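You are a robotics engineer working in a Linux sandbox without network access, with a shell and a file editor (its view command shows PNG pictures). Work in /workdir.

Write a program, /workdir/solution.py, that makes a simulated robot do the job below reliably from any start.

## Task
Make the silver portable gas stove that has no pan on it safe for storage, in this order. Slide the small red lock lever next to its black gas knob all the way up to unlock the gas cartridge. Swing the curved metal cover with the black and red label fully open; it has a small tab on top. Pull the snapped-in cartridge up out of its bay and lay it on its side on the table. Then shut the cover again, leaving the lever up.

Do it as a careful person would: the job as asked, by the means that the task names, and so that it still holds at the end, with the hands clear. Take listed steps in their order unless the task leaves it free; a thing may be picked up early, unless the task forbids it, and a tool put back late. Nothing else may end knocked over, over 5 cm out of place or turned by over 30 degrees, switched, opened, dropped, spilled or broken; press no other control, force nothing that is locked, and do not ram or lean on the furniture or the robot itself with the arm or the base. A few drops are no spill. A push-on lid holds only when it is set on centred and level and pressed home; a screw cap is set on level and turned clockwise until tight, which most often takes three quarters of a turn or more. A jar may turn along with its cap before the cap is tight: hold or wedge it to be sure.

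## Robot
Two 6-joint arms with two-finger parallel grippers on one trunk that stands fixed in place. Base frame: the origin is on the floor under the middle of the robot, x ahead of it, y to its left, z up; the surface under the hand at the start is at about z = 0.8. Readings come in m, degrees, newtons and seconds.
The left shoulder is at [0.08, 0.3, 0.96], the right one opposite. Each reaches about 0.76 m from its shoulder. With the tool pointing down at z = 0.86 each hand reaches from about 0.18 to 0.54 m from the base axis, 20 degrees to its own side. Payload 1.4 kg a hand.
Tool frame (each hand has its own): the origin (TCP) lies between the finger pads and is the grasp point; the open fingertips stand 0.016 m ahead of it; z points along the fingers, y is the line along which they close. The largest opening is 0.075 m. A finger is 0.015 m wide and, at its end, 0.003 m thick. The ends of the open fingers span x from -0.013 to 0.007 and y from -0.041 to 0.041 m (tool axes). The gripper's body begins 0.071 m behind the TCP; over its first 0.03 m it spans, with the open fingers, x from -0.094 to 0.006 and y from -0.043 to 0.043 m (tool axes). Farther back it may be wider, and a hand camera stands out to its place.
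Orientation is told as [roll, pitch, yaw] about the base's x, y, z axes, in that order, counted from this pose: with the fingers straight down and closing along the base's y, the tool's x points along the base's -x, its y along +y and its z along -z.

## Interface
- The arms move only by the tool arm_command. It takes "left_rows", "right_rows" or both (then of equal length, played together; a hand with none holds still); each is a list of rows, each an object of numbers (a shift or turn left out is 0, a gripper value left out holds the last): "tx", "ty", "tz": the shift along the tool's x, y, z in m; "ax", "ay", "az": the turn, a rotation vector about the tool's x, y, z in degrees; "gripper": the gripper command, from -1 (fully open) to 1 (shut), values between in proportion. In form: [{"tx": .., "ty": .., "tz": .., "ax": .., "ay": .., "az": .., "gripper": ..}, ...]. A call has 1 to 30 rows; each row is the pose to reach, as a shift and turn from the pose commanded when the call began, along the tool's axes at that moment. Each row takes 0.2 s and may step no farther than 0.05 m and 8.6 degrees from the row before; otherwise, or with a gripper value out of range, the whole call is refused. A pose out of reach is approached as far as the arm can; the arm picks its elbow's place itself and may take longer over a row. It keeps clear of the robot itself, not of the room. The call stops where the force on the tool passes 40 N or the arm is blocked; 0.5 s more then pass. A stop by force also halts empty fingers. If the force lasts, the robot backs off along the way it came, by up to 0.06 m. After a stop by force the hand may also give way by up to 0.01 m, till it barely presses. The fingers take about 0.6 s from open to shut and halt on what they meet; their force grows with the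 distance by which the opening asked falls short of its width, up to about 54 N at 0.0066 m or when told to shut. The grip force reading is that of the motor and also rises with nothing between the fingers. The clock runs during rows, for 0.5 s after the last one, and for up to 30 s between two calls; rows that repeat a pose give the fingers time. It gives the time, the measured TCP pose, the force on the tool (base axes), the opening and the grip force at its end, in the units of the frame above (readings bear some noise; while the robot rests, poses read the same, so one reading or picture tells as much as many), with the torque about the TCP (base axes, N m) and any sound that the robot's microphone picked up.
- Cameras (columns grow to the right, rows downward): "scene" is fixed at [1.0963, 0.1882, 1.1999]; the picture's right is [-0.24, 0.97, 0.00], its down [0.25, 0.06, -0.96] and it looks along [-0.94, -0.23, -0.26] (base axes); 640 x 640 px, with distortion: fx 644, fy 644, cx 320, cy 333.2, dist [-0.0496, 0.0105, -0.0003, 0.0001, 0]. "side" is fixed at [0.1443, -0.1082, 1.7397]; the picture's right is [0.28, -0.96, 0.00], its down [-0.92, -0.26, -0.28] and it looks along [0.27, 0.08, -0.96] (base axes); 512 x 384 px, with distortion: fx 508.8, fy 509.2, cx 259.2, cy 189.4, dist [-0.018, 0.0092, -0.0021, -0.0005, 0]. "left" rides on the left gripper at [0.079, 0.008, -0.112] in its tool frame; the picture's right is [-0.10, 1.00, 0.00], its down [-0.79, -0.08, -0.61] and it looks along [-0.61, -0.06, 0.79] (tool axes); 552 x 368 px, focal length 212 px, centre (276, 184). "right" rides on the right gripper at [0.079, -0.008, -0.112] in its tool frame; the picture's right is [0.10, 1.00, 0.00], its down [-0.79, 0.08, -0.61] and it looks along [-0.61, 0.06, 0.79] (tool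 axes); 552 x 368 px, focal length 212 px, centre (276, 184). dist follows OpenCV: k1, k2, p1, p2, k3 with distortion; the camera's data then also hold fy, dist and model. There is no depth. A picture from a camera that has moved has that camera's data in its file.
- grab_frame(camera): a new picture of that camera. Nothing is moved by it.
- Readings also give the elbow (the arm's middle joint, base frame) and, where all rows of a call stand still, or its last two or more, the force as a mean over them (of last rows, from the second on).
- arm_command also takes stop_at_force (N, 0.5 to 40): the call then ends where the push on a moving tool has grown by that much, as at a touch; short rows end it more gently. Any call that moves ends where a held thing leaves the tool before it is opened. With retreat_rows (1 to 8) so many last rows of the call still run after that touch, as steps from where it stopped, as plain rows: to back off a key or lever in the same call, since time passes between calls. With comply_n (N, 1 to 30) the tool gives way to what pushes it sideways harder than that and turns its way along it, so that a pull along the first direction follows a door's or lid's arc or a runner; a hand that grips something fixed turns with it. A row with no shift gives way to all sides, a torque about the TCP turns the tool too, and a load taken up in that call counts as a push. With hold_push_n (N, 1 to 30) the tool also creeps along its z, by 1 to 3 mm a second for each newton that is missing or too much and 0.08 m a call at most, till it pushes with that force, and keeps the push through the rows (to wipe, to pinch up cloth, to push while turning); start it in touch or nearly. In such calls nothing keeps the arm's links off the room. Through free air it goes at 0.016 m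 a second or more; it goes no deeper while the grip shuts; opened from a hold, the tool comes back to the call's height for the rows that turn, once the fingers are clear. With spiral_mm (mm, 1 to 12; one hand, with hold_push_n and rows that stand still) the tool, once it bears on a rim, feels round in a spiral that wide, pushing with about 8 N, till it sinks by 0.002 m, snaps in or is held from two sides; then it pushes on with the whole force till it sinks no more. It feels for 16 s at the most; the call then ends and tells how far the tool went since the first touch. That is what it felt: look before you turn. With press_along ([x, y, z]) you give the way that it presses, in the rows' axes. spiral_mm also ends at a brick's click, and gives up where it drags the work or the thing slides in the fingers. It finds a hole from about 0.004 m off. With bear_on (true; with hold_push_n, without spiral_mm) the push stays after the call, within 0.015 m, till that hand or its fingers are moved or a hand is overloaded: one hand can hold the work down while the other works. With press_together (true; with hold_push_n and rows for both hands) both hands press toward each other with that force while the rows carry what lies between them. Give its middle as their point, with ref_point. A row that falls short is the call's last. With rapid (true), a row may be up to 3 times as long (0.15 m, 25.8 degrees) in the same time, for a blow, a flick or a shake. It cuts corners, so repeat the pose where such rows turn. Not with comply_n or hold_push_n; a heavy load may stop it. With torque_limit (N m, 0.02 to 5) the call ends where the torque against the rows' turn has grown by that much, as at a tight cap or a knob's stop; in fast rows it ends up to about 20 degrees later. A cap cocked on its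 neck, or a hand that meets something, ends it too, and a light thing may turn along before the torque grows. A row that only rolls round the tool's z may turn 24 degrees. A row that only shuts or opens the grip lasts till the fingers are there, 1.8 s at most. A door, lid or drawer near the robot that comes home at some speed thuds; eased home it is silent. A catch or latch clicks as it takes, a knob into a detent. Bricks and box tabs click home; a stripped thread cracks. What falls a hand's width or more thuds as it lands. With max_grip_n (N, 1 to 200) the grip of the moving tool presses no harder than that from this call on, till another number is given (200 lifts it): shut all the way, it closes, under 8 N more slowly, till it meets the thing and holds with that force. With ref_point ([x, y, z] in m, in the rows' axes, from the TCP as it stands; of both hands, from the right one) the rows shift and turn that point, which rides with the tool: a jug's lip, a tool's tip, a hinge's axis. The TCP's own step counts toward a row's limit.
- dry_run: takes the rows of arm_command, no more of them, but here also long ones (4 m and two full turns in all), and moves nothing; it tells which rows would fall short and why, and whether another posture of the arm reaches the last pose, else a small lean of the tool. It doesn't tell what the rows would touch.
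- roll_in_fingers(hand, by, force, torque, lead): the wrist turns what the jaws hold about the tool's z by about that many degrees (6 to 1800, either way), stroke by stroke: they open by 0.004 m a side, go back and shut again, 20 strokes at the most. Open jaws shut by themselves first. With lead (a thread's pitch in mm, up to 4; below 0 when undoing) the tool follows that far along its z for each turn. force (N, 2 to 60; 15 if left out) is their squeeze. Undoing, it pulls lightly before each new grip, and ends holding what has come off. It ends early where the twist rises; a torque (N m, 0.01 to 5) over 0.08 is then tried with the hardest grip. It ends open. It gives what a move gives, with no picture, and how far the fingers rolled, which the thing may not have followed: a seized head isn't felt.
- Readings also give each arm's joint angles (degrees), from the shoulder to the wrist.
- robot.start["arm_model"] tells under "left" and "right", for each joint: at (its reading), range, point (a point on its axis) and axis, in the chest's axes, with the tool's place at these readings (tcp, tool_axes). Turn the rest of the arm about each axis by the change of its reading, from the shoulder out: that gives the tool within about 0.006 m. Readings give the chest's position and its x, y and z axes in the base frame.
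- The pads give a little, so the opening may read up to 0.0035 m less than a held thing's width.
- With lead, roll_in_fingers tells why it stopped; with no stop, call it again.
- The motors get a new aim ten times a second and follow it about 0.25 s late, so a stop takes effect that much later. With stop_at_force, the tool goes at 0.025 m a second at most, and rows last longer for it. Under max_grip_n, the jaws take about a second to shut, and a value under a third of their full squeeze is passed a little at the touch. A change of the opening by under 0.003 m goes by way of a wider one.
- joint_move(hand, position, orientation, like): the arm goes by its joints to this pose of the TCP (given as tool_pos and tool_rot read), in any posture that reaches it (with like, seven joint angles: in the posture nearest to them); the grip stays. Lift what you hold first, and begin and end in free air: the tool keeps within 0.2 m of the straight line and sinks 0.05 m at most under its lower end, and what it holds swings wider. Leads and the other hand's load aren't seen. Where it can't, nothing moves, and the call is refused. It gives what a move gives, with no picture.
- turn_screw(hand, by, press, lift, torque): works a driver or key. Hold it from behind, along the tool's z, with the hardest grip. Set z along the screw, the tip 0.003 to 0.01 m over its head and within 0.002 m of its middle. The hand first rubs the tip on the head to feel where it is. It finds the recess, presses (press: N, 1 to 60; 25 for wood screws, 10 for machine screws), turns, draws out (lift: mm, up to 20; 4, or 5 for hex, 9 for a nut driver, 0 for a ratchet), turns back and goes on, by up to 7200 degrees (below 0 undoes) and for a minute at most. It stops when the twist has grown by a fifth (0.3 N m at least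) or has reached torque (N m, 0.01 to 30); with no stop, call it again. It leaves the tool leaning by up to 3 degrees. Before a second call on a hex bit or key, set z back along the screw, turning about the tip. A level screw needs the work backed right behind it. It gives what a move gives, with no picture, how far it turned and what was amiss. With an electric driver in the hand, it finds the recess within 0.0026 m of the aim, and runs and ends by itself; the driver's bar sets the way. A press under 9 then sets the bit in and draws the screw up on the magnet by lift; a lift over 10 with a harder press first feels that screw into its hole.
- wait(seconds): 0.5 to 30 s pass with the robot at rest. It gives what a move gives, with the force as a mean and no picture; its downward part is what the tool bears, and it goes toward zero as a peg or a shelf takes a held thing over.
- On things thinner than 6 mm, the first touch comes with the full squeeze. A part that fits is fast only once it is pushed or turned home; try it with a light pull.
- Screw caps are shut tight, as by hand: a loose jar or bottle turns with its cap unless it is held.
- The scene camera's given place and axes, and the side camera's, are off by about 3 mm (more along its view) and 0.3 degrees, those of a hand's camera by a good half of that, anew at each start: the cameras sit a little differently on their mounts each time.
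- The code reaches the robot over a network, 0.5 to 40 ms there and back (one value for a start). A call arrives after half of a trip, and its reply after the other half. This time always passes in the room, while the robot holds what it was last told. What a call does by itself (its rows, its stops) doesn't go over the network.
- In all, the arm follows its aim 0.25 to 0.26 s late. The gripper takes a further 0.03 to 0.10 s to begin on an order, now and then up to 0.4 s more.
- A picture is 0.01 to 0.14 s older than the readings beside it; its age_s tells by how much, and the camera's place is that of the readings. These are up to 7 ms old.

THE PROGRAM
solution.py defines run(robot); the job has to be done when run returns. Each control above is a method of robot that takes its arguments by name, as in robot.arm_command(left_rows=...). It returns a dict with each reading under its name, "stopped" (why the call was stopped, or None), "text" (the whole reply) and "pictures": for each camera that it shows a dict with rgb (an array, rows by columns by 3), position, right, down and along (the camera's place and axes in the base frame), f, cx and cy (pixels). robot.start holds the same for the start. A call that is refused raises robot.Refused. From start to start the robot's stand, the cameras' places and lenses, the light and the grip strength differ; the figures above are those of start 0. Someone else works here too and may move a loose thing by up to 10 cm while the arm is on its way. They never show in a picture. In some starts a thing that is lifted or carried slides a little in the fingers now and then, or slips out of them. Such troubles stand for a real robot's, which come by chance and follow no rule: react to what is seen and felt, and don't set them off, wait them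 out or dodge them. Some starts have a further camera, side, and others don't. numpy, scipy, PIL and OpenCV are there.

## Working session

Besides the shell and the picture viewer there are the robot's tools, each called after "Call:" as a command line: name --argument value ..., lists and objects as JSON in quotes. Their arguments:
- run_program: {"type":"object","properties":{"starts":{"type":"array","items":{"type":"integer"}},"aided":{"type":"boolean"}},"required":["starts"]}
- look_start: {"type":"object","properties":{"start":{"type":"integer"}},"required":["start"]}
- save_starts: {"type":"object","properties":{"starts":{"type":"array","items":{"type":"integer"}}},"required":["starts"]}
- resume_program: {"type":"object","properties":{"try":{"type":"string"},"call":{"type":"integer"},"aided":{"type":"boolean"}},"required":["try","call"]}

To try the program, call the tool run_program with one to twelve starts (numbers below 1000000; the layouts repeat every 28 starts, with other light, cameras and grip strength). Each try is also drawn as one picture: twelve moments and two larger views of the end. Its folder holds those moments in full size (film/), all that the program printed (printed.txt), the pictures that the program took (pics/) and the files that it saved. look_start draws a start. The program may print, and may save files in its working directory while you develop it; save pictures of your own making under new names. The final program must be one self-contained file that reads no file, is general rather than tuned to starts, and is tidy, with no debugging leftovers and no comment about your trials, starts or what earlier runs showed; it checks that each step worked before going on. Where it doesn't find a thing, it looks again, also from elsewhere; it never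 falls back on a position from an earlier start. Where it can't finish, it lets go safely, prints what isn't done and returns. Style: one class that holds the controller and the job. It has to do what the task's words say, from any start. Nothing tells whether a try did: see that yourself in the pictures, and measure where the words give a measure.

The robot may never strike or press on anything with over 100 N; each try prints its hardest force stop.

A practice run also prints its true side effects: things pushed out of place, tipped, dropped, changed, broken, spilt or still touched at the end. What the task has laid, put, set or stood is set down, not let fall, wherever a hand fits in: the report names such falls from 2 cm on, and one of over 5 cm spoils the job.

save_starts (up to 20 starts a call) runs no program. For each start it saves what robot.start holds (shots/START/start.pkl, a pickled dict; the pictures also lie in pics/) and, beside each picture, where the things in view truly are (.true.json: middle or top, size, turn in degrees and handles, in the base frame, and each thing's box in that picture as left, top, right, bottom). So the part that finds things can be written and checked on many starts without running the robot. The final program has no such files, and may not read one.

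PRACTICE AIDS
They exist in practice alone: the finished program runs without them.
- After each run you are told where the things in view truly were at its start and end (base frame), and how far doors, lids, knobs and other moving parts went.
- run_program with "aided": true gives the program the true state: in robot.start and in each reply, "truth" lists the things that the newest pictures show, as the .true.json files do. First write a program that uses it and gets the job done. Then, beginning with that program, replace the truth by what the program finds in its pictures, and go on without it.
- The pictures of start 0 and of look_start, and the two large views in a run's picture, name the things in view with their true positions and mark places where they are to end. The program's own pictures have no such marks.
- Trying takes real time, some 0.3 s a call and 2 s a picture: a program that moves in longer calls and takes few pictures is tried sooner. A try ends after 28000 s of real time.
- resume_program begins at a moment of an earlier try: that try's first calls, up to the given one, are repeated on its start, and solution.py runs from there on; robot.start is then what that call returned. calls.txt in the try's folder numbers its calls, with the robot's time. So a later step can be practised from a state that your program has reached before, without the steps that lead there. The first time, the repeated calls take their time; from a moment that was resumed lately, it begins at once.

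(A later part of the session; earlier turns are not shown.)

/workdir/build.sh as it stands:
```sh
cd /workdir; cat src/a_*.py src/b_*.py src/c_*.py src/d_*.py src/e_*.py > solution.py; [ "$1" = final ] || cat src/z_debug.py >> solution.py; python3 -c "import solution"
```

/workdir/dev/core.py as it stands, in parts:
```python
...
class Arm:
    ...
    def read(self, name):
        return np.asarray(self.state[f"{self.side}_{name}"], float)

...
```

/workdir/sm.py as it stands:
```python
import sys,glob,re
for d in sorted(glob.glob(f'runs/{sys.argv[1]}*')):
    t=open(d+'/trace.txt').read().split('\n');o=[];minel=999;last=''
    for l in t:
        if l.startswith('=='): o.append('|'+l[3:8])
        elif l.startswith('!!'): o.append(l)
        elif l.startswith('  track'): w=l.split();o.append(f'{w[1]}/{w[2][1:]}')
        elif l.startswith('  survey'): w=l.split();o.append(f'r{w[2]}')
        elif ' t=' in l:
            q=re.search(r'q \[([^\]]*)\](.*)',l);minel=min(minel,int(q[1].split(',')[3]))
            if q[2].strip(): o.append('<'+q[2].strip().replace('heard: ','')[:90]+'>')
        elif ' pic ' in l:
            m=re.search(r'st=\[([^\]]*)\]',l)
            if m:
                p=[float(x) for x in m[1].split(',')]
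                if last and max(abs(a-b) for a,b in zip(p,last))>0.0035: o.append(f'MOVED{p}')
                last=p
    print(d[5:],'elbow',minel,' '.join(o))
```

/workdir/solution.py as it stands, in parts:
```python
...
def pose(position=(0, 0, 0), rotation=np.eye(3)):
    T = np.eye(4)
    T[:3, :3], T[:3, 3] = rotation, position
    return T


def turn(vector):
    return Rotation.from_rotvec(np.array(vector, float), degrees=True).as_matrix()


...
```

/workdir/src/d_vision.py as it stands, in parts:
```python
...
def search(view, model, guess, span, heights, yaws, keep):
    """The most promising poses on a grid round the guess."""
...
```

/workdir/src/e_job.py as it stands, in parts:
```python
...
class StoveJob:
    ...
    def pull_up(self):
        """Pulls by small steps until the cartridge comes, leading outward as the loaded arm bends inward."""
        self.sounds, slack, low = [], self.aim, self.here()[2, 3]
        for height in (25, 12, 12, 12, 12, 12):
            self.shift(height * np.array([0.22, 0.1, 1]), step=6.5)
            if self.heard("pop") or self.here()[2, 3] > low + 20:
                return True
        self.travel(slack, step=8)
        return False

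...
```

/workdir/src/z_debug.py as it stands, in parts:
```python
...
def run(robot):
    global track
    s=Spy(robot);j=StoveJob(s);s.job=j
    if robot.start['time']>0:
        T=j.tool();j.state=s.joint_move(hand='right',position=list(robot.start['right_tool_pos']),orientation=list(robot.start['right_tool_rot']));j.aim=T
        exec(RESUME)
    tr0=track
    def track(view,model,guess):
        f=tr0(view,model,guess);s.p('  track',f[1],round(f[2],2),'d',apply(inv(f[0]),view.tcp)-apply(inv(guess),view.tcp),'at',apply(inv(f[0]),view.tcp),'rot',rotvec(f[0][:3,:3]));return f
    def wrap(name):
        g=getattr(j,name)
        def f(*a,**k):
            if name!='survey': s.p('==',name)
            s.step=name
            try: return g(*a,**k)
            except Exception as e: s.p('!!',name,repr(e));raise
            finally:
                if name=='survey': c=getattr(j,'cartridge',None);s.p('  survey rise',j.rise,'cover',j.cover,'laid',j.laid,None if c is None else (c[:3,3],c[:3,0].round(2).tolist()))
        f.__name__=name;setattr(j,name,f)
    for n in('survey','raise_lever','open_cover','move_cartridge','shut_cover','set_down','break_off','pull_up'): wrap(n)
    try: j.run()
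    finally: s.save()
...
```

```bash
cd /workdir && python3 sm.py 027 | cut -c1-420; sed -n '/== pull_up/,/== shut_cover/p' runs/027_start31/trace.txt | sed "s/ q \[[^]]*\]//" | cut -c1-170 | head -50
```

```text
027_start17 elbow 53 207/.79 207/.79 r0.0 |raise 161/.96 101/.96 85/.92 <click> 206/.85 206/.85 r26.0 |open_ 342/.83 117/.69 204/.83 205/.84 r26.0 |move_ 66/.97 61/.0 |pull_ <pop> |set_d 200/.85 203/.86 r26.0 |shut_ 288/.79 <thud> 202/.85 201/.85 r26.0
027_start18 elbow 57 223/.93 223/.93 r1.0 |raise 120/.97 97/.97 79/.94 <click> 222/.94 223/.94 r26.0 |open_ 252/.8 95/.63 220/.92 219/.91 r26.0 |move_ 66/.97 64/.98 |pull_ <pop> |set_d 223/.93 223/.93 r26.0 |shut_ 296/.82 <thud> 224/.93 223/.92 r26.0
027_start23 elbow 56 206/.85 205/.85 r0.0 |raise 124/.97 95/.92 98/.94 <click> 210/.88 210/.87 r26.0 |open_ 256/.81 97/.64 207/.86 207/.86 r26.0 |move_ 66/.97 59/.95 |pull_ <pop> |set_d 209/.87 209/.87 r26.0 |shut_ 278/.77 <thud> 207/.86 207/.86 r25.0
027_start24 elbow 56 230/.91 230/.91 r0.0 |raise 128/.96 97/.95 92/.97 <click> 216/.9 216/.9 r26.0 |open_ 235/.83 112/.73 224/.91 224/.91 r25.5 |move_ 65/.98 63/.98 |pull_ <pop> |set_d 220/.91 218/.9 r25.0 |shut_ 318/.87 <thud> 217/.9 216/.89 r25.5
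027_start25 elbow 40 224/.89 224/.89 r0.5 |raise 164/.94 96/.92 91/.97 <click> 222/.9 222/.9 r26.0 |open_ 282/.85 116/.72 233/.89 233/.89 r26.0 |move_ 67/.99 59/.98 |pull_ <pop> |set_d 231/.9 230/.9 r26.0 |shut_ 299/.84 <thud> 217/.9 217/.9 r26.0
027_start26 elbow 58 221/.93 222/.94 r0.0 |raise 121/.96 97/.99 102/.98 <click> 217/.95 217/.95 r26.0 |open_ 203/.72 88/.63 218/.93 217/.92 r26.0 |move_ 66/.97 65/.0 |pull_ <pop> |set_d 219/.92 222/.94 r26.0 |shut_ 310/.86 <thud> 227/.93 227/.93 r25.5
027_start27 elbow 53 230/.92 230/.92 r0.5 |raise 170/.98 100/.96 78/.94 <click> 223/.91 222/.91 r26.0 |open_ 257/.82 106/.68 224/.91 224/.91 r25.5 |move_ 68/.0 59/.95 |pull_ <pop> |set_d 221/.9 221/.9 r25.5 |shut_ 294/.82 <thud> 215/.9 215/.9 r26.0
027_start28 elbow 58 210/.84 210/.84 r0.5 |raise 132/.96 105/.95 76/.96 <click> 217/.91 219/.91 r26.0 |open_ 357/.86 132/.77 218/.91 219/.91 r26.0 |move_ 67/.99 67/.0 |pull_ <pop> |set_d 218/.92 218/.92 r26.0 |shut_ 302/.83 <thud> 215/.89 215/.9 r26.0
027_start30 elbow 53 215/.82 215/.82 r0.5 |raise 148/.93 103/.97 74/.94 <click> 211/.9 211/.9 r26.0 |open_ 349/.88 109/.7 217/.91 217/.91 r26.0 |move_ 67/.97 65/.0 |pull_ <pop> |set_d 217/.91 216/.91 r26.0 |shut_ 292/.81 <thud> 217/.9 217/.9 r25.5
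027_start31 elbow 40 239/.91 239/.91 r0.5 |raise 169/.97 103/.95 91/.96 <click> 219/.9 218/.9 r26.0 |open_ 308/.88 102/.66 224/.9 224/.9 r25.5 |move_ 67/.0 62/.0 |pull_ <pop> <stopped in row 1 (right hand): the held thing left the tool; the commanded pose is now the> !! move_cartridge InterruptedError('stopped in row 1 (right hand): the held thing left the tool; the commanded pose is now the measured one') |break 225
027_start34 elbow 51 216/.82 218/.83 r0.0 |raise 144/.95 104/.95 96/.96 <click> 222/.91 222/.91 r25.5 |open_ 356/.85 119/.73 222/.92 222/.92 r25.5 |move_ 68/.99 66/.0 |pull_ <pop> |set_d 211/.87 211/.87 r25.5 |shut_ 307/.84 <thud> 221/.92 221/.92 r26.0
027_start35 elbow 45 225/.9 225/.9 r0.5 |raise 154/.91 98/.96 98/.96 <click> 212/.88 212/.88 r26.0 |open_ 271/.81 108/.68 217/.87 217/.87 r26.0 |move_ 65/.97 58/.95 |pull_ <pop> |set_d 220/.89 220/.89 r25.5 |shut_ 293/.81 <thud> 210/.89 209/.88 r25.5
== pull_up
#59 t=69.5 n=4 [   8.3 -100.8   59.3] F [-9.5, -4.0, -8.7] w 0.0651
#60 t=70.4 n=2 [  8.  -99.8  63.4] F [-8.0, -3.8, -6.2] w 0.0651
#61 t=71.3 n=2 [  8.8 -99.8  68.4] F [-16.4, -6.8, -8.7] w 0.0651
#62 t=72.3 n=2 [  8.5 -98.4  74.4] F [-16.8, -5.5, -6.0] w 0.0651 heard: pop
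#63 t=73.7 n=2 [ 20.8 -98.6 118.2] F [10.9, 4.4, 0.8] w 0.0
#64 t=74.4 n=2 [ 19.8 -98.1 117.6] F [-4.2, -1.0, -0.2] w 0.0 stopped in row 1 (right hand): the held thing left the tool; the commanded pose is now the measured one
!! move_cartridge InterruptedError('stopped in row 1 (right hand): the held thing left the tool; the commanded pose is now the measured one')
== break_off
#65 t=75.3 n=1 [ 20.  -97.7 118.5] F [-5.6, -1.4, -2.4] w 0.0119
#66 t=77.6 n=9 [   0.5 -109.8  208.3] F [-9.1, -2.2, -3.9] w 0.0119
#67 t=79.6 n=7 [-146.1 -133.3  210.1] F [6.4, 2.9, 3.3] w 0.0745
#68 pic 10 right lev=0.0011 lid=105.0 knob=-0.0 st=[0.55, 0.053, 0.849] can=[0.567, -0.037, 0.852]
  track 225 0.9 d [-0.1  0.3  0. ] at [-137.  -140.9  214.1] rot [1.  2.2 2. ]
  track 225 0.9 d [-1.   1.   1.1] at [-138.1 -140.1  215.3] rot [1.3 2.4 2.1]
  survey rise 25.0 cover 105.0 laid False (array([  1.7, -89.8,  53. ]), [1.0, -0.02, 0.0])
== move_cartridge
#69 t=83.4 n=6 [ -41.8 -125.9  142.7] F [-4.9, -1.5, 0.0] w 0.0745
#70 pic 11 right lev=0.0011 lid=105.0 knob=-0.0 st=[0.55, 0.053, 0.849] can=[0.567, -0.037, 0.852]
  track 60 0.92 d [-6.   3.8  0.9] at [-48.8 -33.   90.6] rot [0.3 0.6 1. ]
#71 t=85.3 n=6 [   5.5 -108.8   88.4] F [-8.6, -1.9, -0.6] w 0.0745
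#72 pic 12 right lev=0.0011 lid=105.0 knob=-0.0 st=[0.55, 0.053, 0.849] can=[0.567, -0.037, 0.852]
  track 56 0.9 d [-1.4  3.3 -1.9] at [  3.4 -15.7  33.4] rot [0.3 0.7 1. ]
#73 t=86.2 n=1 [  10.2 -105.9   88.7] F [-2.7, -0.2, 1.0] w 0.0745
#74 t=86.9 n=1 [  11.4 -105.8   89.3] F [3.7, 2.1, 2.4] w 0.0745
#75 t=88.0 n=3 [  12.  -102.4   74.1] F [1.3, -0.5, 2.1] w 0.0745
#76 t=88.7 n=1 [  13.5 -103.4   69.9] F [-0.5, 0.0, 1.5] w 0.0746
#77 t=89.4 n=1 [  13.5 -105.5   70.5] F [3.4, 3.3, 0.6] w 0.0746
#78 t=90.1 n=1 [  12.5 -111.4   73.8] F [6.1, 3.7, 1.7] w 0.0746
#79 pic 13 right lev=0.001 lid=105.0 knob=-0.0 st=[0.55, 0.053, 0.849] can=[0.567, -0.04, 0.852]
  track 45 0.85 d [-0.2 -6.7  1. ] at [ 11.2 -16.9  21.6] rot [0.7 0.5 1. ]
#80 t=91.2 n=2 [  10.2 -114.2   74.2] F [-6.4, -2.2, 0.7] w 0.0746
#81 t=92.5 n=4 [   8.7 -104.    60.7] F [-4.8, -1.1, 3.0] w 0.0745
#82 t=93.2 n=1 [   9.  -103.5   57.8] F [0.3, 0.5, 4.4] w 0.0746
#83 t=94.6 n=1 [   9.  -102.6   57.9] F [-3.4, -2.0, 4.7] w 0.0648
== pull_up
#84 t=95.9 n=4 [   8.5 -104.4   62.2] F [-8.8, -3.0, -2.5] w 0.0648
#85 t=96.8 n=2 [   4.5 -106.4   65.8] F [-6.8, -2.1, -1.9] w 0.0648
#86 t=97.8 n=2 [   1.2 -108.1   69.6] F [-7.0, -2.9, -4.2] w 0.0648
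#87 t=98.7 n=2 [   2.3 -107.7   78.4] F [-8.2, -3.5, -4.5] w 0.0648
#88 t=99.8 n=3 [   8.4 -103.4   89. ] F [9.3, 3.8, -1.7] w 0.0648
#89 t=101.1 n=4 [  10.4 -101.8  116.8] F [-5.0, -1.5, -7.2] w 0.0648
#90 t=102.5 n=4 [  12.  -128.   166.1] F [6.5, 2.5, -3.0] w 0.0648
#91 t=104.2 n=6 [  13.4 -266.7  179.7] F [-4.5, -0.9, -5.0] w 0.0648
#92 t=105.5 n=4 [  -8.6 -325.9  118.7] F [13.1, 0.0, -0.7] w 0.0648
#93 t=106.7 n=3 [ -10.6 -327.1   67.3] F [0.8, 0.6, -0.6] w 0.0647
== set_down
#94 t=107.6 n=2 [ -10.4 -327.8   60.5] F [0.5, 1.0, -0.5] w 0.0647
#95 t=108.5 n=2 [  -9.8 -327.9   52.4] F [3.8, 1.0, -0.6] w 0.0647
#96 t=109.4 n=2 [  -5.9 -327.3   49.7] F [0.7, 0.3, -0.3] w 0.0647
```

```bash
cd /workdir && python3 - <<'E'
import glob,re
for d in sorted(glob.glob('runs/02[567]_*')):
    t=open(d+'/trace.txt').read()
    seg=t.split('== pull_up')[1].split('\n')[1:]
    n=next((i+1 for i,l in enumerate(seg) if 'pop' in l),None)
    lv=t.split('== raise_lever')[1].split('survey')[0].split('\n')
    g=[i for i,l in enumerate(lv) if re.search(r'w 0\.0[01]',l) and float(re.search(r' w ([\d.]+)',l)[1])<0.016]
    c=next((i for i,l in enumerate(lv) if 'click' in l),None)
    w=re.search(r' w ([\d.]+)',lv[g[0]])[1]
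    sd=t.split('== set_down')[1].split('\n')[1:]
    k=next(i for i,l in enumerate(sd) if float(re.search(r' w ([\d.]+)',l)[1])>0.07)
    z=[float(re.search(r'\[\s*(\S+)\s+(\S+)\s+([-\d.]+)\s*\] F',l)[3]) for l in sd[:k+1]]
    print(d[5:],'pull steps',n,'lever steps',c-g[0],'w',w,'down',z[-5:])
E
```

```text
025_start19 pull steps 2 lever steps 8 w 0.0103 down [43.6, 42.7, 42.2, 43.3, 42.1]
025_start20 pull steps 4 lever steps 8 w 0.0104 down [39.2, 38.1, 37.6, 39.4, 39.6]
025_start21 pull steps 2 lever steps 8 w 0.0101 down [36.6, 31.0, 29.1, 31.0, 30.8]
025_start22 pull steps 4 lever steps 9 w 0.0096 down [31.7, 29.2, 28.9, 29.8, 29.7]
025_start29 pull steps 4 lever steps 8 w 0.0104 down [35.2, 34.1, 33.6, 34.8, 37.9]
025_start32 pull steps 1 lever steps 7 w 0.0103 down [40.9, 40.4, 40.0, 41.0, 41.1]
025_start33 pull steps 4 lever steps 8 w 0.0105 down [41.7, 39.6, 38.8, 40.3, 41.4]
025_start37 pull steps 4 lever steps 9 w 0.0098 down [36.7, 34.9, 34.7, 37.1, 36.4]
026_start21 pull steps 4 lever steps 9 w 0.0099 down [26.1, 25.9, 25.4, 26.1, 26.9]
026_start22 pull steps 4 lever steps 9 w 0.0096 down [30.9, 30.5, 29.8, 30.9, 30.9]
026_start37 pull steps 4 lever steps 10 w 0.01 down [35.8, 35.4, 34.8, 37.1, 36.9]
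026_start40 pull steps 3 lever steps 9 w 0.0103 down [42.8, 42.6, 42.1, 43.4, 43.2]
026_start61 pull steps 3 lever steps 8 w 0.0091 down [39.7, 39.4, 38.5, 40.2, 43.4]
026_start65 pull steps 5 lever steps 9 w 0.0103 down [38.8, 37.3, 37.1, 37.9, 37.6]
027_start17 pull steps 3 lever steps 9 w 0.0111 down [23.2, 22.9, 22.5, 22.9, 23.6]
027_start18 pull steps 3 lever steps 8 w 0.01 down [41.5, 40.8, 40.2, 41.8, 42.6]
027_start23 pull steps 3 lever steps 9 w 0.0105 down [37.7, 37.1, 36.5, 38.2, 39.1]
027_start24 pull steps 3 lever steps 8 w 0.0096 down [38.3, 37.8, 37.2, 39.0, 40.3]
027_start25 pull steps 4 lever steps 10 w 0.0107 down [27.2, 26.2, 26.0, 26.5, 27.3]
027_start26 pull steps 3 lever steps 7 w 0.0094 down [48.3, 47.6, 46.8, 48.7, 49.3]
027_start27 pull steps 4 lever steps 8 w 0.0103 down [36.1, 35.6, 35.4, 36.2, 37.1]
027_start28 pull steps 1 lever steps 7 w 0.0102 down [35.7, 35.3, 34.8, 35.6, 35.7]
027_start30 pull steps 3 lever steps 8 w 0.0089 down [33.0, 32.5, 32.1, 33.4, 33.8]
027_start31 pull steps 4 lever steps 9 w 0.0101 down [47.2, 45.1, 43.7, 45.6, 46.0]
027_start34 pull steps 3 lever steps 8 w 0.0089 down [36.5, 35.8, 35.4, 36.3, 36.2]
027_start35 pull steps 4 lever steps 9 w 0.0105 down [28.2, 27.0, 26.8, 27.5, 27.4]
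```

```bash
cd /workdir && python3 - <<'E'
p='src/e_job.py';s=open(p).read()
s=s.replace("for height in (25, 12, 12, 12, 12, 12):","for height in [25] + 7 * [12]:")
open(p,'w').write(s)
p='src/z_debug.py';s=open(p).read()
s=s.replace("""            s.step=name
""","""            s.step=name
            if name in faults:
                d=faults.pop(name);s.p('  FAULT',d);j.stove=j.stove@pose(d[:3],turn(d[3]*Z))
""")
s=s.replace("    tr0=track\n","    tr0=track\n    faults=FAULTS(np.random.default_rng(int(sum(robot.start['right_joint angles'])*1000+robot.start['right_tool_pos'][0]*1e7)))\n")
s+="FAULTS=lambda r:{}\n"
open(p,'w').write(s)
E
sh build.sh; cat >> solution.py <<'E'
def FAULTS(r):
    def d(lo,hi):
        a=np.radians(r.uniform(lo,hi));m=r.uniform(25,100);return np.array([m*np.cos(a),m*np.sin(a),0,r.uniform(-6,6)])
    return dict(raise_lever=d(100,260),open_cover=d(0,360),move_cartridge=d(0,360),shut_cover=d(0,360))
E
```

```text
(no output)
```

Call:
run_program --starts '[36,38,39,41,42,43]' --aided true

```text
start 36: the program ran to its end; ended at 152 s after 115 calls; force stops 0; side effects: none; picture: runs/028_start36/film.png
truly, at the start (base frame, m): spare gas stove lock lever middle [0.376, -0.067, 0.832], slid to 0.026 (shut 0.0, open 0.026); spare gas stove cartridge lid middle [0.506, -0.11, 0.873], turned to -0.0 degrees (shut 0.0, open 105.0); spare gas stove middle [0.5, 0.002, 0.849], turned -90.0 degrees; spare gas stove gas knob middle [0.377, -0.104, 0.847], turned to -0.0 degrees (shut 0.0, open -150.0); gas cartridge middle [0.51, -0.099, 0.852], turned -90.0 degrees; tea towel middle [0.75, 0.468, 0.803], its own corners [[0.934, 0.385, 0.801], [0.932, 0.389, 0.803], [0.926, 0.387, 0.804], [0.921, 0.386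, 0.806]], 27% lying open; steel bowl middle [0.64, -0.645, 0.83], turned 90.0 degrees
truly, at the end (base frame, m): spare gas stove lock lever middle [0.376, -0.067, 0.858], slid to 0.0002 (shut 0.0, open 0.026); spare gas stove cartridge lid middle [0.506, -0.11, 0.873], turned to -0.0 degrees (shut 0.0, open 105.0); spare gas stove middle [0.5, 0.002, 0.849], turned -90.0 degrees; spare gas stove gas knob middle [0.377, -0.104, 0.847], turned to -0.0 degrees (shut 0.0, open -150.0); gas cartridge middle [0.494, -0.321, 0.833], turned -89.0 degrees; tea towel middle [0.75, 0.468, 0.803], its own corners [[0.934, 0.385, 0.801], [0.932, 0.389, 0.803], [0.926, 0.387, 0.804], [0.921, 0.386, 0.806]], 27% lying open
truly, parts that move: spare gas stove lock lever slides from 0 (shut) to 26 (open) mm: 26 at the start, -0 to 26 on the way, 0.2 at the end; spare gas stove cartridge lid turns from 0 (shut) to 105 (open) degrees: -0 at the start, -0 to 105 on the way, -0 at the end; spare gas stove gas knob turns from 0 (shut) to -150 (open) degrees: -0 at the start, -0 to -0 on the way, -0 at the end
Looking again: the stove is not where it was
Looking again: the stove is not where it was
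Looking again: the stove is not where it was
Done: lever up, cartridge on the table, cover shut.

start 38: the program ran to its end; ended at 159 s after 124 calls; force stops 0; side effects: none; picture: runs/028_start38/film.png
truly, at the start (base frame, m): spare gas stove lock lever middle [0.376, -0.017, 0.832], slid to 0.026 (shut 0.0, open 0.026); spare gas stove cartridge lid middle [0.506, -0.06, 0.873], turned to -0.0 degrees (shut 0.0, open 105.0); spare gas stove middle [0.5, 0.052, 0.849], turned -90.0 degrees; spare gas stove gas knob middle [0.377, -0.054, 0.847], turned to -0.0 degrees (shut 0.0, open -150.0); gas cartridge middle [0.51, -0.049, 0.852], turned -90.0 degrees; steel bowl middle [0.64, -0.595, 0.83], turned 90.0 degrees; tea towel middle [0.75, 0.518, 0.803], its own corners [[0.934, 0.435, 0.801], [0.932, 0.439, 0.803], [0.926, 0.437, 0.804], [0.921, 0.436, 0.806]], 27% lying open
truly, at the end (base frame, m): spare gas stove lock lever middle [0.376, -0.017, 0.858], slid to 0.0001 (shut 0.0, open 0.026); spare gas stove cartridge lid middle [0.506, -0.061, 0.873], turned to -0.0 degrees (shut 0.0, open 105.0); spare gas stove middle [0.5, 0.052, 0.849], turned -90.0 degrees; spare gas stove gas knob middle [0.377, -0.054, 0.847], turned to -0.0 degrees (shut 0.0, open -150.0); gas cartridge middle [0.487, -0.281, 0.833], turned -90.0 degrees; tea towel middle [0.75, 0.518, 0.803], its own corners [[0.934, 0.435, 0.801], [0.932, 0.439, 0.803], [0.926, 0.437, 0.804], [0.921, 0.436, 0.806]], 27% lying open
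truly, parts that move: spare gas stove lock lever slides from 0 (shut) to 26 (open) mm: 26 at the start, -0 to 26 on the way, 0.1 at the end; spare gas stove cartridge lid turns from 0 (shut) to 105 (open) degrees: -0 at the start, -0 to 105 on the way, -0 at the end; spare gas stove gas knob turns from 0 (shut) to -150 (open) degrees: -0 at the start, -0 to -0 on the way, -0 at the end
Looking again: the stove is not where it was
Looking again: the cartridge is not where it was
Looking again: the stove is not where it was
Done: lever up, cartridge on the table, cover shut.

start 39: the program ran to its end; ended at 149 s after 114 calls; force stops 0; side effects: none; picture: runs/028_start39/film.png
truly, at the start (base frame, m): spare gas stove lock lever middle [0.426, -0.017, 0.832], slid to 0.026 (shut 0.0, open 0.026); spare gas stove cartridge lid middle [0.556, -0.06, 0.873], turned to -0.0 degrees (shut 0.0, open 105.0); spare gas stove middle [0.55, 0.052, 0.849], turned -90.0 degrees; spare gas stove gas knob middle [0.427, -0.054, 0.847], turned to -0.0 degrees (shut 0.0, open -150.0); gas cartridge middle [0.56, -0.049, 0.852], turned -90.0 degrees; steel bowl middle [0.69, -0.595, 0.83], turned 90.0 degrees
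truly, at the end (base frame, m): spare gas stove lock lever middle [0.42, -0.014, 0.858], slid to 0.0 (shut 0.0, open 0.026); spare gas stove cartridge lid middle [0.549, -0.061, 0.873], turned to -0.0 degrees (shut 0.0, open 105.0); spare gas stove middle [0.546, 0.052, 0.849], turned -92.0 degrees; spare gas stove gas knob middle [0.42, -0.051, 0.847], turned to -0.0 degrees (shut 0.0, open -150.0); gas cartridge middle [0.578, -0.272, 0.833], turned -85.0 degrees
truly, parts that move: spare gas stove lock lever slides from 0 (shut) to 26 (open) mm: 26 at the start, -0 to 26 on the way, 0 at the end; spare gas stove cartridge lid turns from 0 (shut) to 105 (open) degrees: -0 at the start, -0 to 105 on the way, -0 at the end; spare gas stove gas knob turns from 0 (shut) to -150 (open) degrees: -0 at the start, -0 to -0 on the way, -0 at the end
Looking again: the stove is not where it was
Looking again: the stove is not where it was
Looking again: the stove is not where it was
Done: lever up, cartridge on the table, cover shut.

start 41: the program ran to its end; ended at 174 s after 135 calls; force stops 0; side effects: none; picture: runs/028_start41/film.png
truly, at the start (base frame, m): spare gas stove lock lever middle [0.376, -0.017, 0.832], slid to 0.026 (shut 0.0, open 0.026); spare gas stove cartridge lid middle [0.506, -0.06, 0.873], turned to -0.0 degrees (shut 0.0, open 105.0); spare gas stove middle [0.5, 0.052, 0.849], turned -90.0 degrees; spare gas stove gas knob middle [0.377, -0.054, 0.847], turned to -0.0 degrees (shut 0.0, open -150.0); gas cartridge middle [0.51, -0.049, 0.852], turned -90.0 degrees; steel bowl middle [0.64, -0.595, 0.83], turned 90.0 degrees; tea towel middle [0.75, 0.518, 0.803], its own corners [[0.934, 0.435, 0.801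], [0.932, 0.439, 0.803], [0.926, 0.437, 0.804], [0.921, 0.436, 0.806]], 27% lying open
truly, at the end (base frame, m): spare gas stove lock lever middle [0.376, -0.016, 0.858], slid to 0.0 (shut 0.0, open 0.026); spare gas stove cartridge lid middle [0.506, -0.06, 0.873], turned to -0.0 degrees (shut 0.0, open 105.0); spare gas stove middle [0.5, 0.052, 0.849], turned -90.0 degrees; spare gas stove gas knob middle [0.377, -0.053, 0.847], turned to -0.0 degrees (shut 0.0, open -150.0); gas cartridge middle [0.475, -0.273, 0.832], turned -90.0 degrees; tea towel middle [0.75, 0.518, 0.803], its own corners [[0.934, 0.435, 0.801], [0.932, 0.439, 0.803], [0.926, 0.437, 0.804], [0.921, 0.436, 0.806]], 27% lying open
truly, parts that move: spare gas stove lock lever slides from 0 (shut) to 26 (open) mm: 26 at the start, -0 to 26 on the way, 0 at the end; spare gas stove cartridge lid turns from 0 (shut) to 105 (open) degrees: -0 at the start, -0 to 105 on the way, -0 at the end; spare gas stove gas knob turns from 0 (shut) to -150 (open) degrees: -0 at the start, -0 to -0 on the way, -0 at the end
Looking again: the stove is not where it was
Looking again: the stove is not where it was
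Looking again: stopped in row 9 (right hand): the held thing left the tool; the commanded pose is now the measured one
Looking again: the cartridge is not where it was
Done: lever up, cartridge on the table, cover shut.

start 42: the program ran to its end; ended at 193 s after 149 calls; force stops 0; side effects: none; picture: runs/028_start42/film.png
truly, at the start (base frame, m): spare gas stove lock lever middle [0.426, -0.017, 0.832], slid to 0.026 (shut 0.0, open 0.026); spare gas stove cartridge lid middle [0.556, -0.06, 0.873], turned to -0.0 degrees (shut 0.0, open 105.0); spare gas stove middle [0.55, 0.052, 0.849], turned -90.0 degrees; spare gas stove gas knob middle [0.427, -0.054, 0.847], turned to -0.0 degrees (shut 0.0, open -150.0); gas cartridge middle [0.56, -0.049, 0.852], turned -90.0 degrees; steel bowl middle [0.69, -0.595, 0.83], turned 90.0 degrees
truly, at the end (base frame, m): spare gas stove lock lever middle [0.424, -0.014, 0.858], slid to 0.0001 (shut 0.0, open 0.026); spare gas stove cartridge lid middle [0.553, -0.059, 0.873], turned to -0.0 degrees (shut 0.0, open 105.0); spare gas stove middle [0.549, 0.053, 0.849], turned -91.0 degrees; spare gas stove gas knob middle [0.424, -0.051, 0.847], turned to -0.0 degrees (shut 0.0, open -150.0); gas cartridge middle [0.55, -0.277, 0.832], turned 89.0 degrees
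truly, parts that move: spare gas stove lock lever slides from 0 (shut) to 26 (open) mm: 26 at the start, -0 to 26 on the way, 0.1 at the end; spare gas stove cartridge lid turns from 0 (shut) to 105 (open) degrees: -0 at the start, -0 to 105 on the way, -0 at the end; spare gas stove gas knob turns from 0 (shut) to -150 (open) degrees: -0 at the start, -0 to -0 on the way, -0 at the end
Looking again: the stove is not where it was
Looking again: the stove is not where it was
Looking again: stopped in row 4 (right hand): the held thing left the tool; the commanded pose is now the measured one
Looking again: stopped in row 3 (right hand): the held thing left the tool; the commanded pose is now the measured one
Looking again: the stove is not where it was
Done: lever up, cartridge on the table, cover shut.

start 43: the program ran to its end; ended at 136 s after 106 calls; force stops 0; side effects: none; picture: runs/028_start43/film.png
truly, at the start (base frame, m): spare gas stove lock lever middle [0.376, -0.017, 0.832], slid to 0.026 (shut 0.0, open 0.026); spare gas stove cartridge lid middle [0.506, -0.06, 0.873], turned to -0.0 degrees (shut 0.0, open 105.0); spare gas stove middle [0.5, 0.052, 0.849], turned -90.0 degrees; spare gas stove gas knob middle [0.377, -0.054, 0.847], turned to -0.0 degrees (shut 0.0, open -150.0); gas cartridge middle [0.51, -0.049, 0.852], turned -90.0 degrees; steel bowl middle [0.64, -0.595, 0.83], turned 90.0 degrees; tea towel middle [0.75, 0.518, 0.803], its own corners [[0.934, 0.435, 0.801], [0.932, 0.439, 0.803], [0.926, 0.437, 0.804], [0.921, 0.436, 0.806]], 27% lying open
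truly, at the end (base frame, m): spare gas stove lock lever middle [0.376, -0.017, 0.858], slid to 0.0002 (shut 0.0, open 0.026); spare gas stove cartridge lid middle [0.506, -0.06, 0.873], turned to -0.0 degrees (shut 0.0, open 105.0); spare gas stove middle [0.5, 0.052, 0.849], turned -90.0 degrees; spare gas stove gas knob middle [0.377, -0.054, 0.847], turned to -0.0 degrees (shut 0.0, open -150.0); gas cartridge middle [0.492, -0.273, 0.833], turned -90.0 degrees; tea towel middle [0.75, 0.518, 0.803], its own corners [[0.934, 0.435, 0.801], [0.932, 0.439, 0.803], [0.926, 0.437, 0.804], [0.921, 0.436, 0.806]], 27% lying open
truly, parts that move: spare gas stove lock lever slides from 0 (shut) to 26 (open) mm: 26 at the start, -0 to 26 on the way, 0.2 at the end; spare gas stove cartridge lid turns from 0 (shut) to 105 (open) degrees: -0 at the start, -0 to 105 on the way, -0 at the end; spare gas stove gas knob turns from 0 (shut) to -150 (open) degrees: -0 at the start, -0 to -0 on the way, -0 at the end
Looking again: the cartridge is not where it was
Looking again: the stove is not where it was
Done: lever up, cartridge on the table, cover shut.
```

```bash
cd /workdir && for s in 41 42; do echo "--- $s"; sed -n '/== pull_up/,/== shut_cover/p' runs/028_start$s/trace.txt | sed "s/ q \[[^]]*\]//; s/ right / /; s/ knob=[^ ]*//; s/; the commanded.*//" | grep -v "^  track 2" | awk '/== set_down/{k=1;print;next} k&&/^#.* t=/&&c++<5{next} {print; if($0~/^==/){k=0;c=0}}' | cut -c1-150; done
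```

```text
--- 41
== pull_up
#100 t=128.8 n=4 [ 13.2 -99.1  57.5] F [-8.0, -3.6, -6.0] w 0.0655
#101 t=129.8 n=2 [ 13.3 -98.9  61.4] F [-6.2, -1.5, -7.6] w 0.0655
#102 t=130.7 n=2 [  12.3 -100.7   73.1] F [-7.3, -2.4, -5.9] w 0.0655 heard: pop
#103 t=131.9 n=3 [  14.3 -100.4   95.7] F [1.8, 1.3, -4.0] w 0.0655
#104 t=133.0 n=3 [ 16.5 -99.3 113. ] F [0.4, 1.4, -5.6] w 0.0655
#105 t=134.4 n=4 [  17.4 -126.3  164.2] F [-2.1, 0.0, -6.8] w 0.0655
#106 t=136.1 n=6 [  15.5 -266.   179.4] F [12.5, 1.2, 0.5] w 0.0655
#107 t=137.5 n=4 [  -8.5 -330.   121.4] F [0.8, 1.5, -4.2] w 0.0655
#108 t=138.6 n=3 [  -7.7 -332.1   75.5] F [2.8, -0.2, -0.8] w 0.0655
== set_down
#114 t=144.2 n=2 [  -8.2 -333.2   34.8] F [0.6, 0.8, 4.4] w 0.0655
#115 t=145.2 n=2 [  -8.  -333.3   34.3] F [2.6, 0.6, 10.3] w 0.0655
#116 t=146.1 n=2 [  -8.2 -332.8   34. ] F [1.2, 0.5, 12.2] w 0.0655
#117 t=146.8 n=1 [  -8.1 -333.1   35. ] F [-2.8, 0.5, 2.7] w 0.0655
#118 t=147.8 n=1 [  -3.6 -332.4   35.5] F [-0.3, 0.7, 1.8] w 0.0751
#119 t=150.1 n=9 [ -17.7 -331.3  115.4] F [0.1, 1.1, -3.0] w 0.0751
#120 t=152.9 n=11 [-150.5 -133.9  213.7] F [-5.4, -4.3, -4.5] w 0.0751
#121 pic 21 lev=0.0 lid=105.0 st=[0.5, 0.052, 0.849] can=[0.475, -0.273, 0.832]
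  survey rise 26.0 cover 105.0 laid True (array([ -36.4, -323. ,   33. ]), [1.0, 0.02, 0.0])
== shut_cover
--- 42
== pull_up
#73 t=94.5 n=4 [ -2.  -98.8  56.1] F [-6.6, -3.5, -6.2] w 0.0652
#74 t=95.4 n=2 [ -2.1 -99.1  60. ] F [-6.8, -2.8, -7.6] w 0.0652
#75 t=96.3 n=2 [  -3.1 -100.9   71.3] F [-3.4, 0.1, -4.8] w 0.0652 heard: pop
#76 t=97.5 n=3 [  -0.  -101.4   85.3] F [-1.2, -1.3, -5.3] w 0.0653
#77 t=98.6 n=3 [  5.3 -98.4 111.6] F [2.1, 2.5, -5.2] w 0.0653
#78 t=100.7 n=4 [  14.2 -123.2  193.2] F [-0.7, 0.3, 0.6] w 0.0 stopped in row 4 (right hand): the held thing left the tool
!! move_cartridge InterruptedError('stopped in row 4 (right hand): the held thing left the tool
== break_off
#79 t=101.7 n=1 [  14.1 -122.9  193.2] F [-0.5, 0.2, 0.6] w 0.0122
#80 t=103.8 n=8 [  -7.5 -138.5  280.6] F [-10.1, -3.3, -6.8] w 0.0122
#81 t=105.7 n=7 [-148.  -133.4  212.6] F [5.8, 3.8, 3.1] w 0.075
#82 pic 16 lev=0.0002 lid=105.0 st=[0.549, 0.053, 0.849] can=[0.571, -0.032, 0.877]
  survey rise 25.5 cover 105.0 laid False (array([ 10.2, -88. ,  71.7]), [0.89, 0.17, 0.42])
== move_cartridge
#83 t=109.8 n=6 [ -45.8 -135.1  142. ] F [0.6, 1.0, 2.7] w 0.075
#84 pic 17 lev=0.0002 lid=105.0 st=[0.549, 0.053, 0.849] can=[0.571, -0.032, 0.877]
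  track 65 0.94 d [0.5 5.1 8. ] at [-27.9 -31.   98.5] rot [  1.6 -25.   11.5]
#85 t=111.6 n=5 [   6.1 -109.4  107.7] F [-5.8, -3.0, 0.0] w 0.075
#86 pic 18 lev=0.0002 lid=105.0 st=[0.549, 0.053, 0.849] can=[0.571, -0.032, 0.877]
  track 64 0.97 d [-0.1 -0.9 -0.3] at [  8.5 -21.3  35.6] rot [  1.5 -25.   11.7]
#87 t=112.5 n=1 [  12.7 -106.6  109.3] F [-6.9, -3.9, 0.1] w 0.075
#88 t=113.2 n=1 [  13.4 -104.8  107.7] F [-4.0, -3.1, -0.9] w 0.075
#89 t=114.3 n=3 [ 19.6 -94.5  93. ] F [-1.1, -0.5, 0.7] w 0.075
#90 t=115.4 n=3 [ 25.  -87.   79.8] F [-5.4, -1.8, 1.5] w 0.075
#91 t=116.8 n=1 [ 25.9 -85.4  81.7] F [-1.6, -1.1, -0.3] w 0.0646
== pull_up
#92 t=118.1 n=4 [ 20.4 -86.9  85.6] F [-7.0, -3.8, -3.3] w 0.0646
#93 t=119.0 n=2 [ 22.1 -87.2  93.5] F [-7.5, -3.9, -4.7] w 0.0646
#94 t=120.5 n=2 [ 31.4 -90.3 108.6] F [1.3, -0.5, -0.4] w 0.0604
#95 t=121.9 n=4 [ 28.7 -89.6 130. ] F [-7.9, -5.8, -3.3] w 0.0601
#96 t=123.2 n=3 [ 32.6 -78.1 148.3] F [2.4, 0.5, 0.5] w 0.0 stopped in row 3 (right hand): the held thing left the tool
!! move_cartridge InterruptedError('stopped in row 3 (right hand): the held thing left the tool
== break_off
#97 t=124.6 n=1 [ 32.5 -77.9 148.2] F [-0.9, 0.4, -0.2] w 0.0122
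#98 t=126.7 n=8 [ 11.1 -92.  237.6] F [-9.2, -2.5, -5.0] w 0.0122
#99 t=128.6 n=7 [-145.5 -135.6  211.7] F [-1.8, -1.4, -1.2] w 0.0754
#100 pic 19 lev=0.0001 lid=105.0 st=[0.549, 0.053, 0.849] can=[0.571, -0.039, 0.876]
  survey rise 26.0 cover 105.0 laid False (array([ 10.7, -96.4,  71.3]), [0.87, 0.27, 0.41])
== move_cartridge
#101 t=132.8 n=7 [ -38.7 -151.9  139.3] F [-1.2, 0.7, 1.3] w 0.0754
#102 pic 20 lev=0.0001 lid=105.0 st=[0.549, 0.053, 0.849] can=[0.571, -0.039, 0.876]
  track 66 0.96 d [0.6 3.5 7.3] at [-29.5 -34.9  95.4] rot [  2.2 -24.6  18.1]
#103 t=134.5 n=5 [  10.3 -117.3  111. ] F [-5.9, -2.3, -1.1] w 0.0754
#104 pic 21 lev=0.0001 lid=105.0 st=[0.549, 0.053, 0.849] can=[0.571, -0.039, 0.876]
  track 61 0.91 d [-0.3 -2.5 -0.1] at [ 10.8 -22.3  38.6] rot [  2.9 -24.5  18.4]
#105 t=135.4 n=1 [  15.5 -112.3  109.8] F [-7.2, -2.3, 0.0] w 0.0754
#106 t=136.6 n=3 [  20.4 -103.4   90.7] F [-4.8, -2.7, -0.3] w 0.0754
#107 t=137.7 n=3 [ 24.5 -93.6  79.4] F [-9.3, -2.5, 0.3] w 0.0754
#108 t=139.1 n=1 [ 23.9 -91.8  79.9] F [-3.3, -1.2, 1.4] w 0.0647
== pull_up
#109 t=140.5 n=4 [ 21.  -94.7  84.9] F [-11.1, -4.0, -3.8] w 0.0647
#110 t=141.4 n=2 [ 24.9 -92.9  94. ] F [-8.9, -2.5, -4.9] w 0.0647
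#111 t=142.3 n=2 [ 27.2 -91.9 105.4] F [-6.4, -2.1, -4.1] w 0.0647
#112 t=143.9 n=5 [ 26.7 -92.8 126.9] F [-9.5, -4.8, -4.2] w 0.0647
#113 t=145.1 n=3 [ 26.7 -91.9 136.7] F [-8.3, -4.0, -7.0] w 0.0647
#114 t=146.5 n=4 [  28.3 -126.7  164.6] F [4.3, 1.9, -3.3] w 0.0647
#115 t=148.3 n=6 [  23.9 -264.2  175.2] F [7.9, 0.7, -0.6] w 0.0647
#116 t=149.6 n=4 [  -7.3 -328.1  126.6] F [-11.2, -0.4, -5.3] w 0.0647
#117 t=150.7 n=3 [  -7.1 -329.3   69.8] F [0.9, 0.5, -0.4] w 0.0647
== set_down
#123 t=156.2 n=2 [  -1.7 -328.4   36.9] F [4.5, 0.5, 7.0] w 0.0644
#124 t=157.1 n=2 [  -1.8 -328.7   36.9] F [5.0, 0.9, 11.1] w 0.0644
#125 t=157.8 n=1 [  -1.7 -328.6   37.9] F [-3.7, 1.1, -1.3] w 0.0644
#126 t=158.9 n=1 [  -1.8 -328.2   37.8] F [-1.2, 0.0, -1.1] w 0.0749
#127 t=161.2 n=9 [ -12.7 -330.3  122.7] F [5.0, 0.1, -0.5] w 0.0749
#128 t=163.9 n=11 [-150.6 -137.2  213.5] F [-5.0, -5.0, -6.8] w 0.0749
#129 pic 22 lev=0.0001 lid=105.0 st=[0.549, 0.053, 0.849] can=[0.55, -0.277, 0.832]
  survey rise 25.5 cover 105.0 laid True (array([  -6.7, -328.5,   33. ]), [1.0, 0.01, 0.0])
== shut_cover
```

View /workdir/runs/028_start42/film.png

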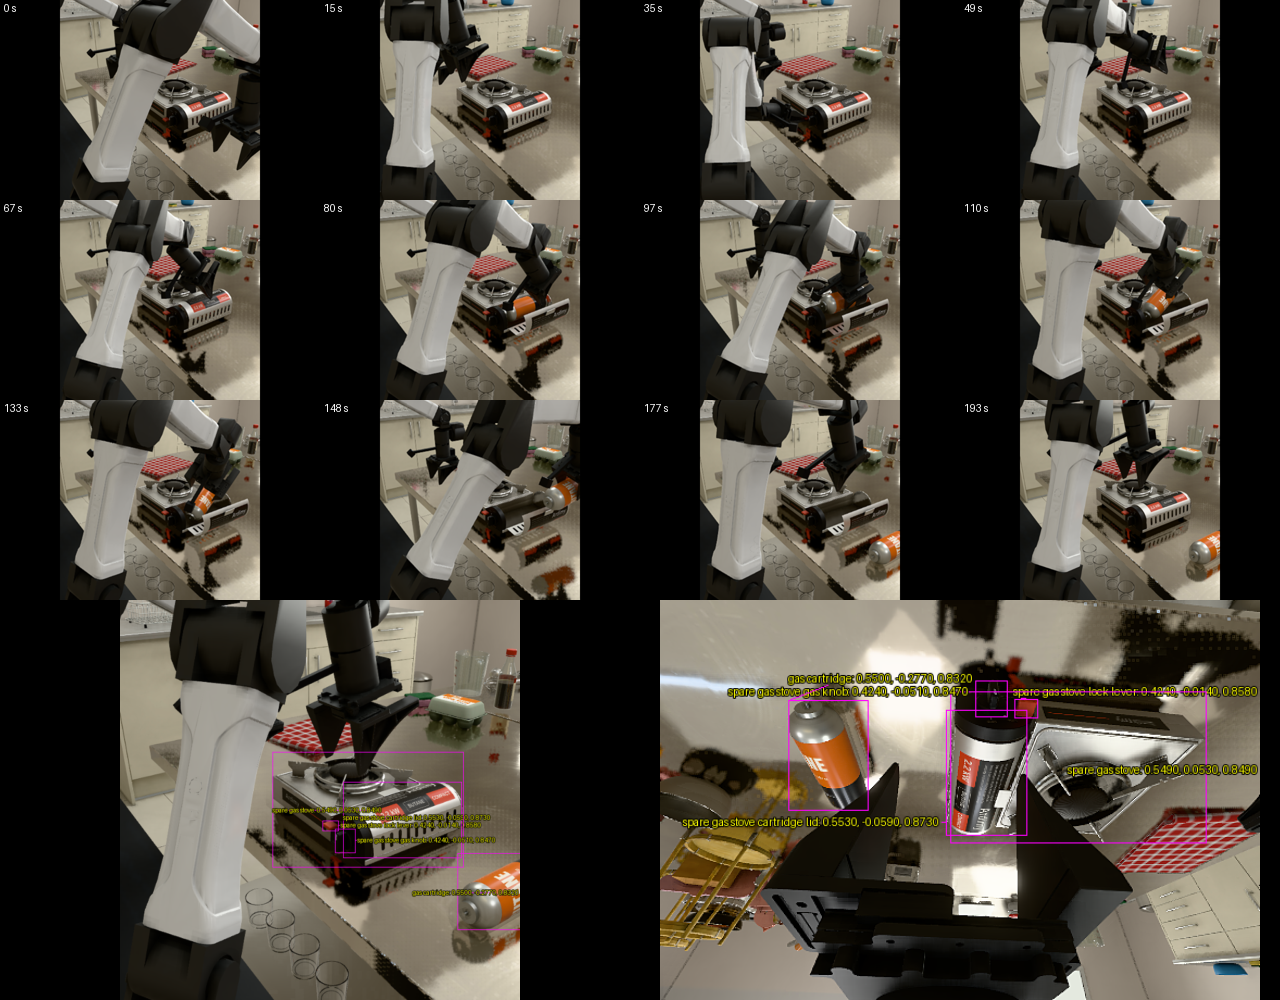

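```bash
cd /workdir && sed -n '1,/== pull_up/p' runs/028_start41/trace.txt | sed "s/ q \[[^]]*\]//; s/ right / /; s/ knob=[^ ]*//; s/; the commanded.*//; s/ can=.*//" | grep -v "^  track 2[01]" | grep -n "" | sed -n '/FAULT/,$p' | cut -d: -f2- | awk '/left the tool/&&!seen{seen=1; for(i=NR-32;i<NR;i++) if(i in L) print L[i]; n=14} {L[NR]=$0} n-->0{print}' | cut -c1-160
```

```text
#35 pic 7 lev=0.0 lid=-0.0 st=[0.501, 0.052, 0.849]
  track 98 0.23 d [-24.1 -10.4  -4.5] at [-123.3  -89.8  179.5] rot [-0.3  0.5 -3.2]
!! open_cover LookupError('the stove is not where it was')
== break_off
#36 t=47.4 n=1 [-99.5 -79.1 184.1] F [-0.6, -4.1, -2.1] w 0.0745
#37 t=49.0 n=9 [-116.6  -73.4  223.5] F [-0.1, -3.1, -1.6] w 0.0745 hand out of reach, approached as far as the arm can: row 5 (row 5: joint 4 at its end (1 is 
#38 t=50.3 n=4 [-147.3 -135.6  164.9] F [4.0, 5.8, 3.3] w 0.0745
#39 pic 8 lev=0.0 lid=-0.0 st=[0.501, 0.052, 0.849]
  track 165 0.93 d [-2.   0.1 -0.7] at [-242.4 -149.6  170.5] rot [ 0.6 -0.  -3. ]
  track 166 0.94 d [-5.   1.9  1. ] at [-245.6 -147.7  172.3] rot [ 1.   0.2 -2.5]
#40 t=53.3 n=4 [-151.7 -137.3  166.1] F [-6.2, -4.1, -2.8] w 0.0745
#41 pic 9 lev=0.0 lid=-0.0 st=[0.501, 0.052, 0.849]
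  survey rise 26.0 cover 0.0 laid False None
== open_cover
#42 t=56.5 n=4 [-100.   -84.1  134.9] F [-5.0, -7.3, -2.4] w 0.0745
#43 pic 10 lev=0.0 lid=-0.0 st=[0.501, 0.052, 0.849]
  track 280 0.81 d [ 2.3 -3.5  0.4] at [-97.7 -87.6 135.3] rot [ 2.1 -0.2 -2.3]
#44 t=58.3 n=4 [-10.2 -74.7 113.3] F [-6.3, -4.7, -1.3] w 0.0745
#45 pic 11 lev=0.0 lid=-0.0 st=[0.501, 0.052, 0.849]
  track 100 0.64 d [-1.7 -1.4  1.2] at [-11.9 -76.1 114.5] rot [ 2.7 -0.  -2.5]
#46 t=60.0 n=4 [  5.  -77.2  95.3] F [0.2, 0.2, 4.1] w 0.0746
#47 t=60.7 n=1 [  3.4 -81.4  93.4] F [0.8, 1.5, 5.0] w 0.0746
#48 t=61.5 n=1 [  2.2 -80.4  93.2] F [-0.4, -0.8, 4.1] w 0.0746
#49 t=62.4 n=2 [  0.6 -85.9  93. ] F [5.3, 5.0, 4.8] w 0.0746
#50 t=63.5 n=3 [ -0.6 -94.3  94.7] F [0.0, 3.7, 1.9] w 0.0746
#51 t=64.7 n=3 [  -4.  -108.1  101.5] F [6.6, 8.1, 1.6] w 0.0746
#52 t=65.8 n=3 [  -5.5 -125.5  107.1] F [4.6, 5.9, 2.4] w 0.0746
#53 t=66.8 n=2 [  -4.1 -146.1  116.4] F [-1.0, 3.9, 3.3] w 0.0746
#54 t=67.5 n=1 [  -3.3 -155.5  119. ] F [5.3, 6.7, 2.6] w 0.0746
#55 t=68.4 n=2 [  -2.  -168.7  120.7] F [3.4, 3.4, 2.2] w 0.0746
#56 t=70.0 n=5 [  -0.5 -113.3  111.5] F [-5.8, -5.5, -0.2] w 0.0745
#57 t=70.9 n=2 [  7.1 -89.4 126.9] F [-7.8, -10.2, 2.5] w 0.016
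#58 t=73.1 n=20 [  8.7 -69.5 106.6] F [-4.4, -3.1, -0.5] w 0.0 heard: thud stopped in row 9 (right hand): the held thing left the tool
!! open_cover InterruptedError('stopped in row 9 (right hand): the held thing left the tool
== break_off
#59 t=74.0 n=1 [  8.7 -69.9 106.3] F [-4.0, -3.5, -0.1] w 0.0121
#60 t=76.3 n=9 [-12.8 -70.4 179.4] F [-0.7, -1.0, -2.6] w 0.0121
#61 t=78.4 n=7 [-146.4 -133.5  210.4] F [6.1, 4.1, 3.3] w 0.0748
#62 pic 12 lev=0.0 lid=-0.0 st=[0.501, 0.052, 0.849]
  survey rise 26.0 cover 0.0 laid False None
== open_cover
#63 t=81.6 n=4 [-100.8  -81.6  181.3] F [1.2, 2.6, 1.8] w 0.0748
#64 pic 13 lev=0.0 lid=-0.0 st=[0.501, 0.052, 0.849]
  track 330 0.83 d [ 0.9 -1.3  0.1] at [-100.   -82.9  181.5] rot [ 2.2  0.2 -2.4]
#65 t=83.8 n=5 [ -9.7 -77.2 134.3] F [-10.0, -8.1, -2.8] w 0.0748
#66 pic 14 lev=0.0 lid=-0.0 st=[0.501, 0.052, 0.849]
```

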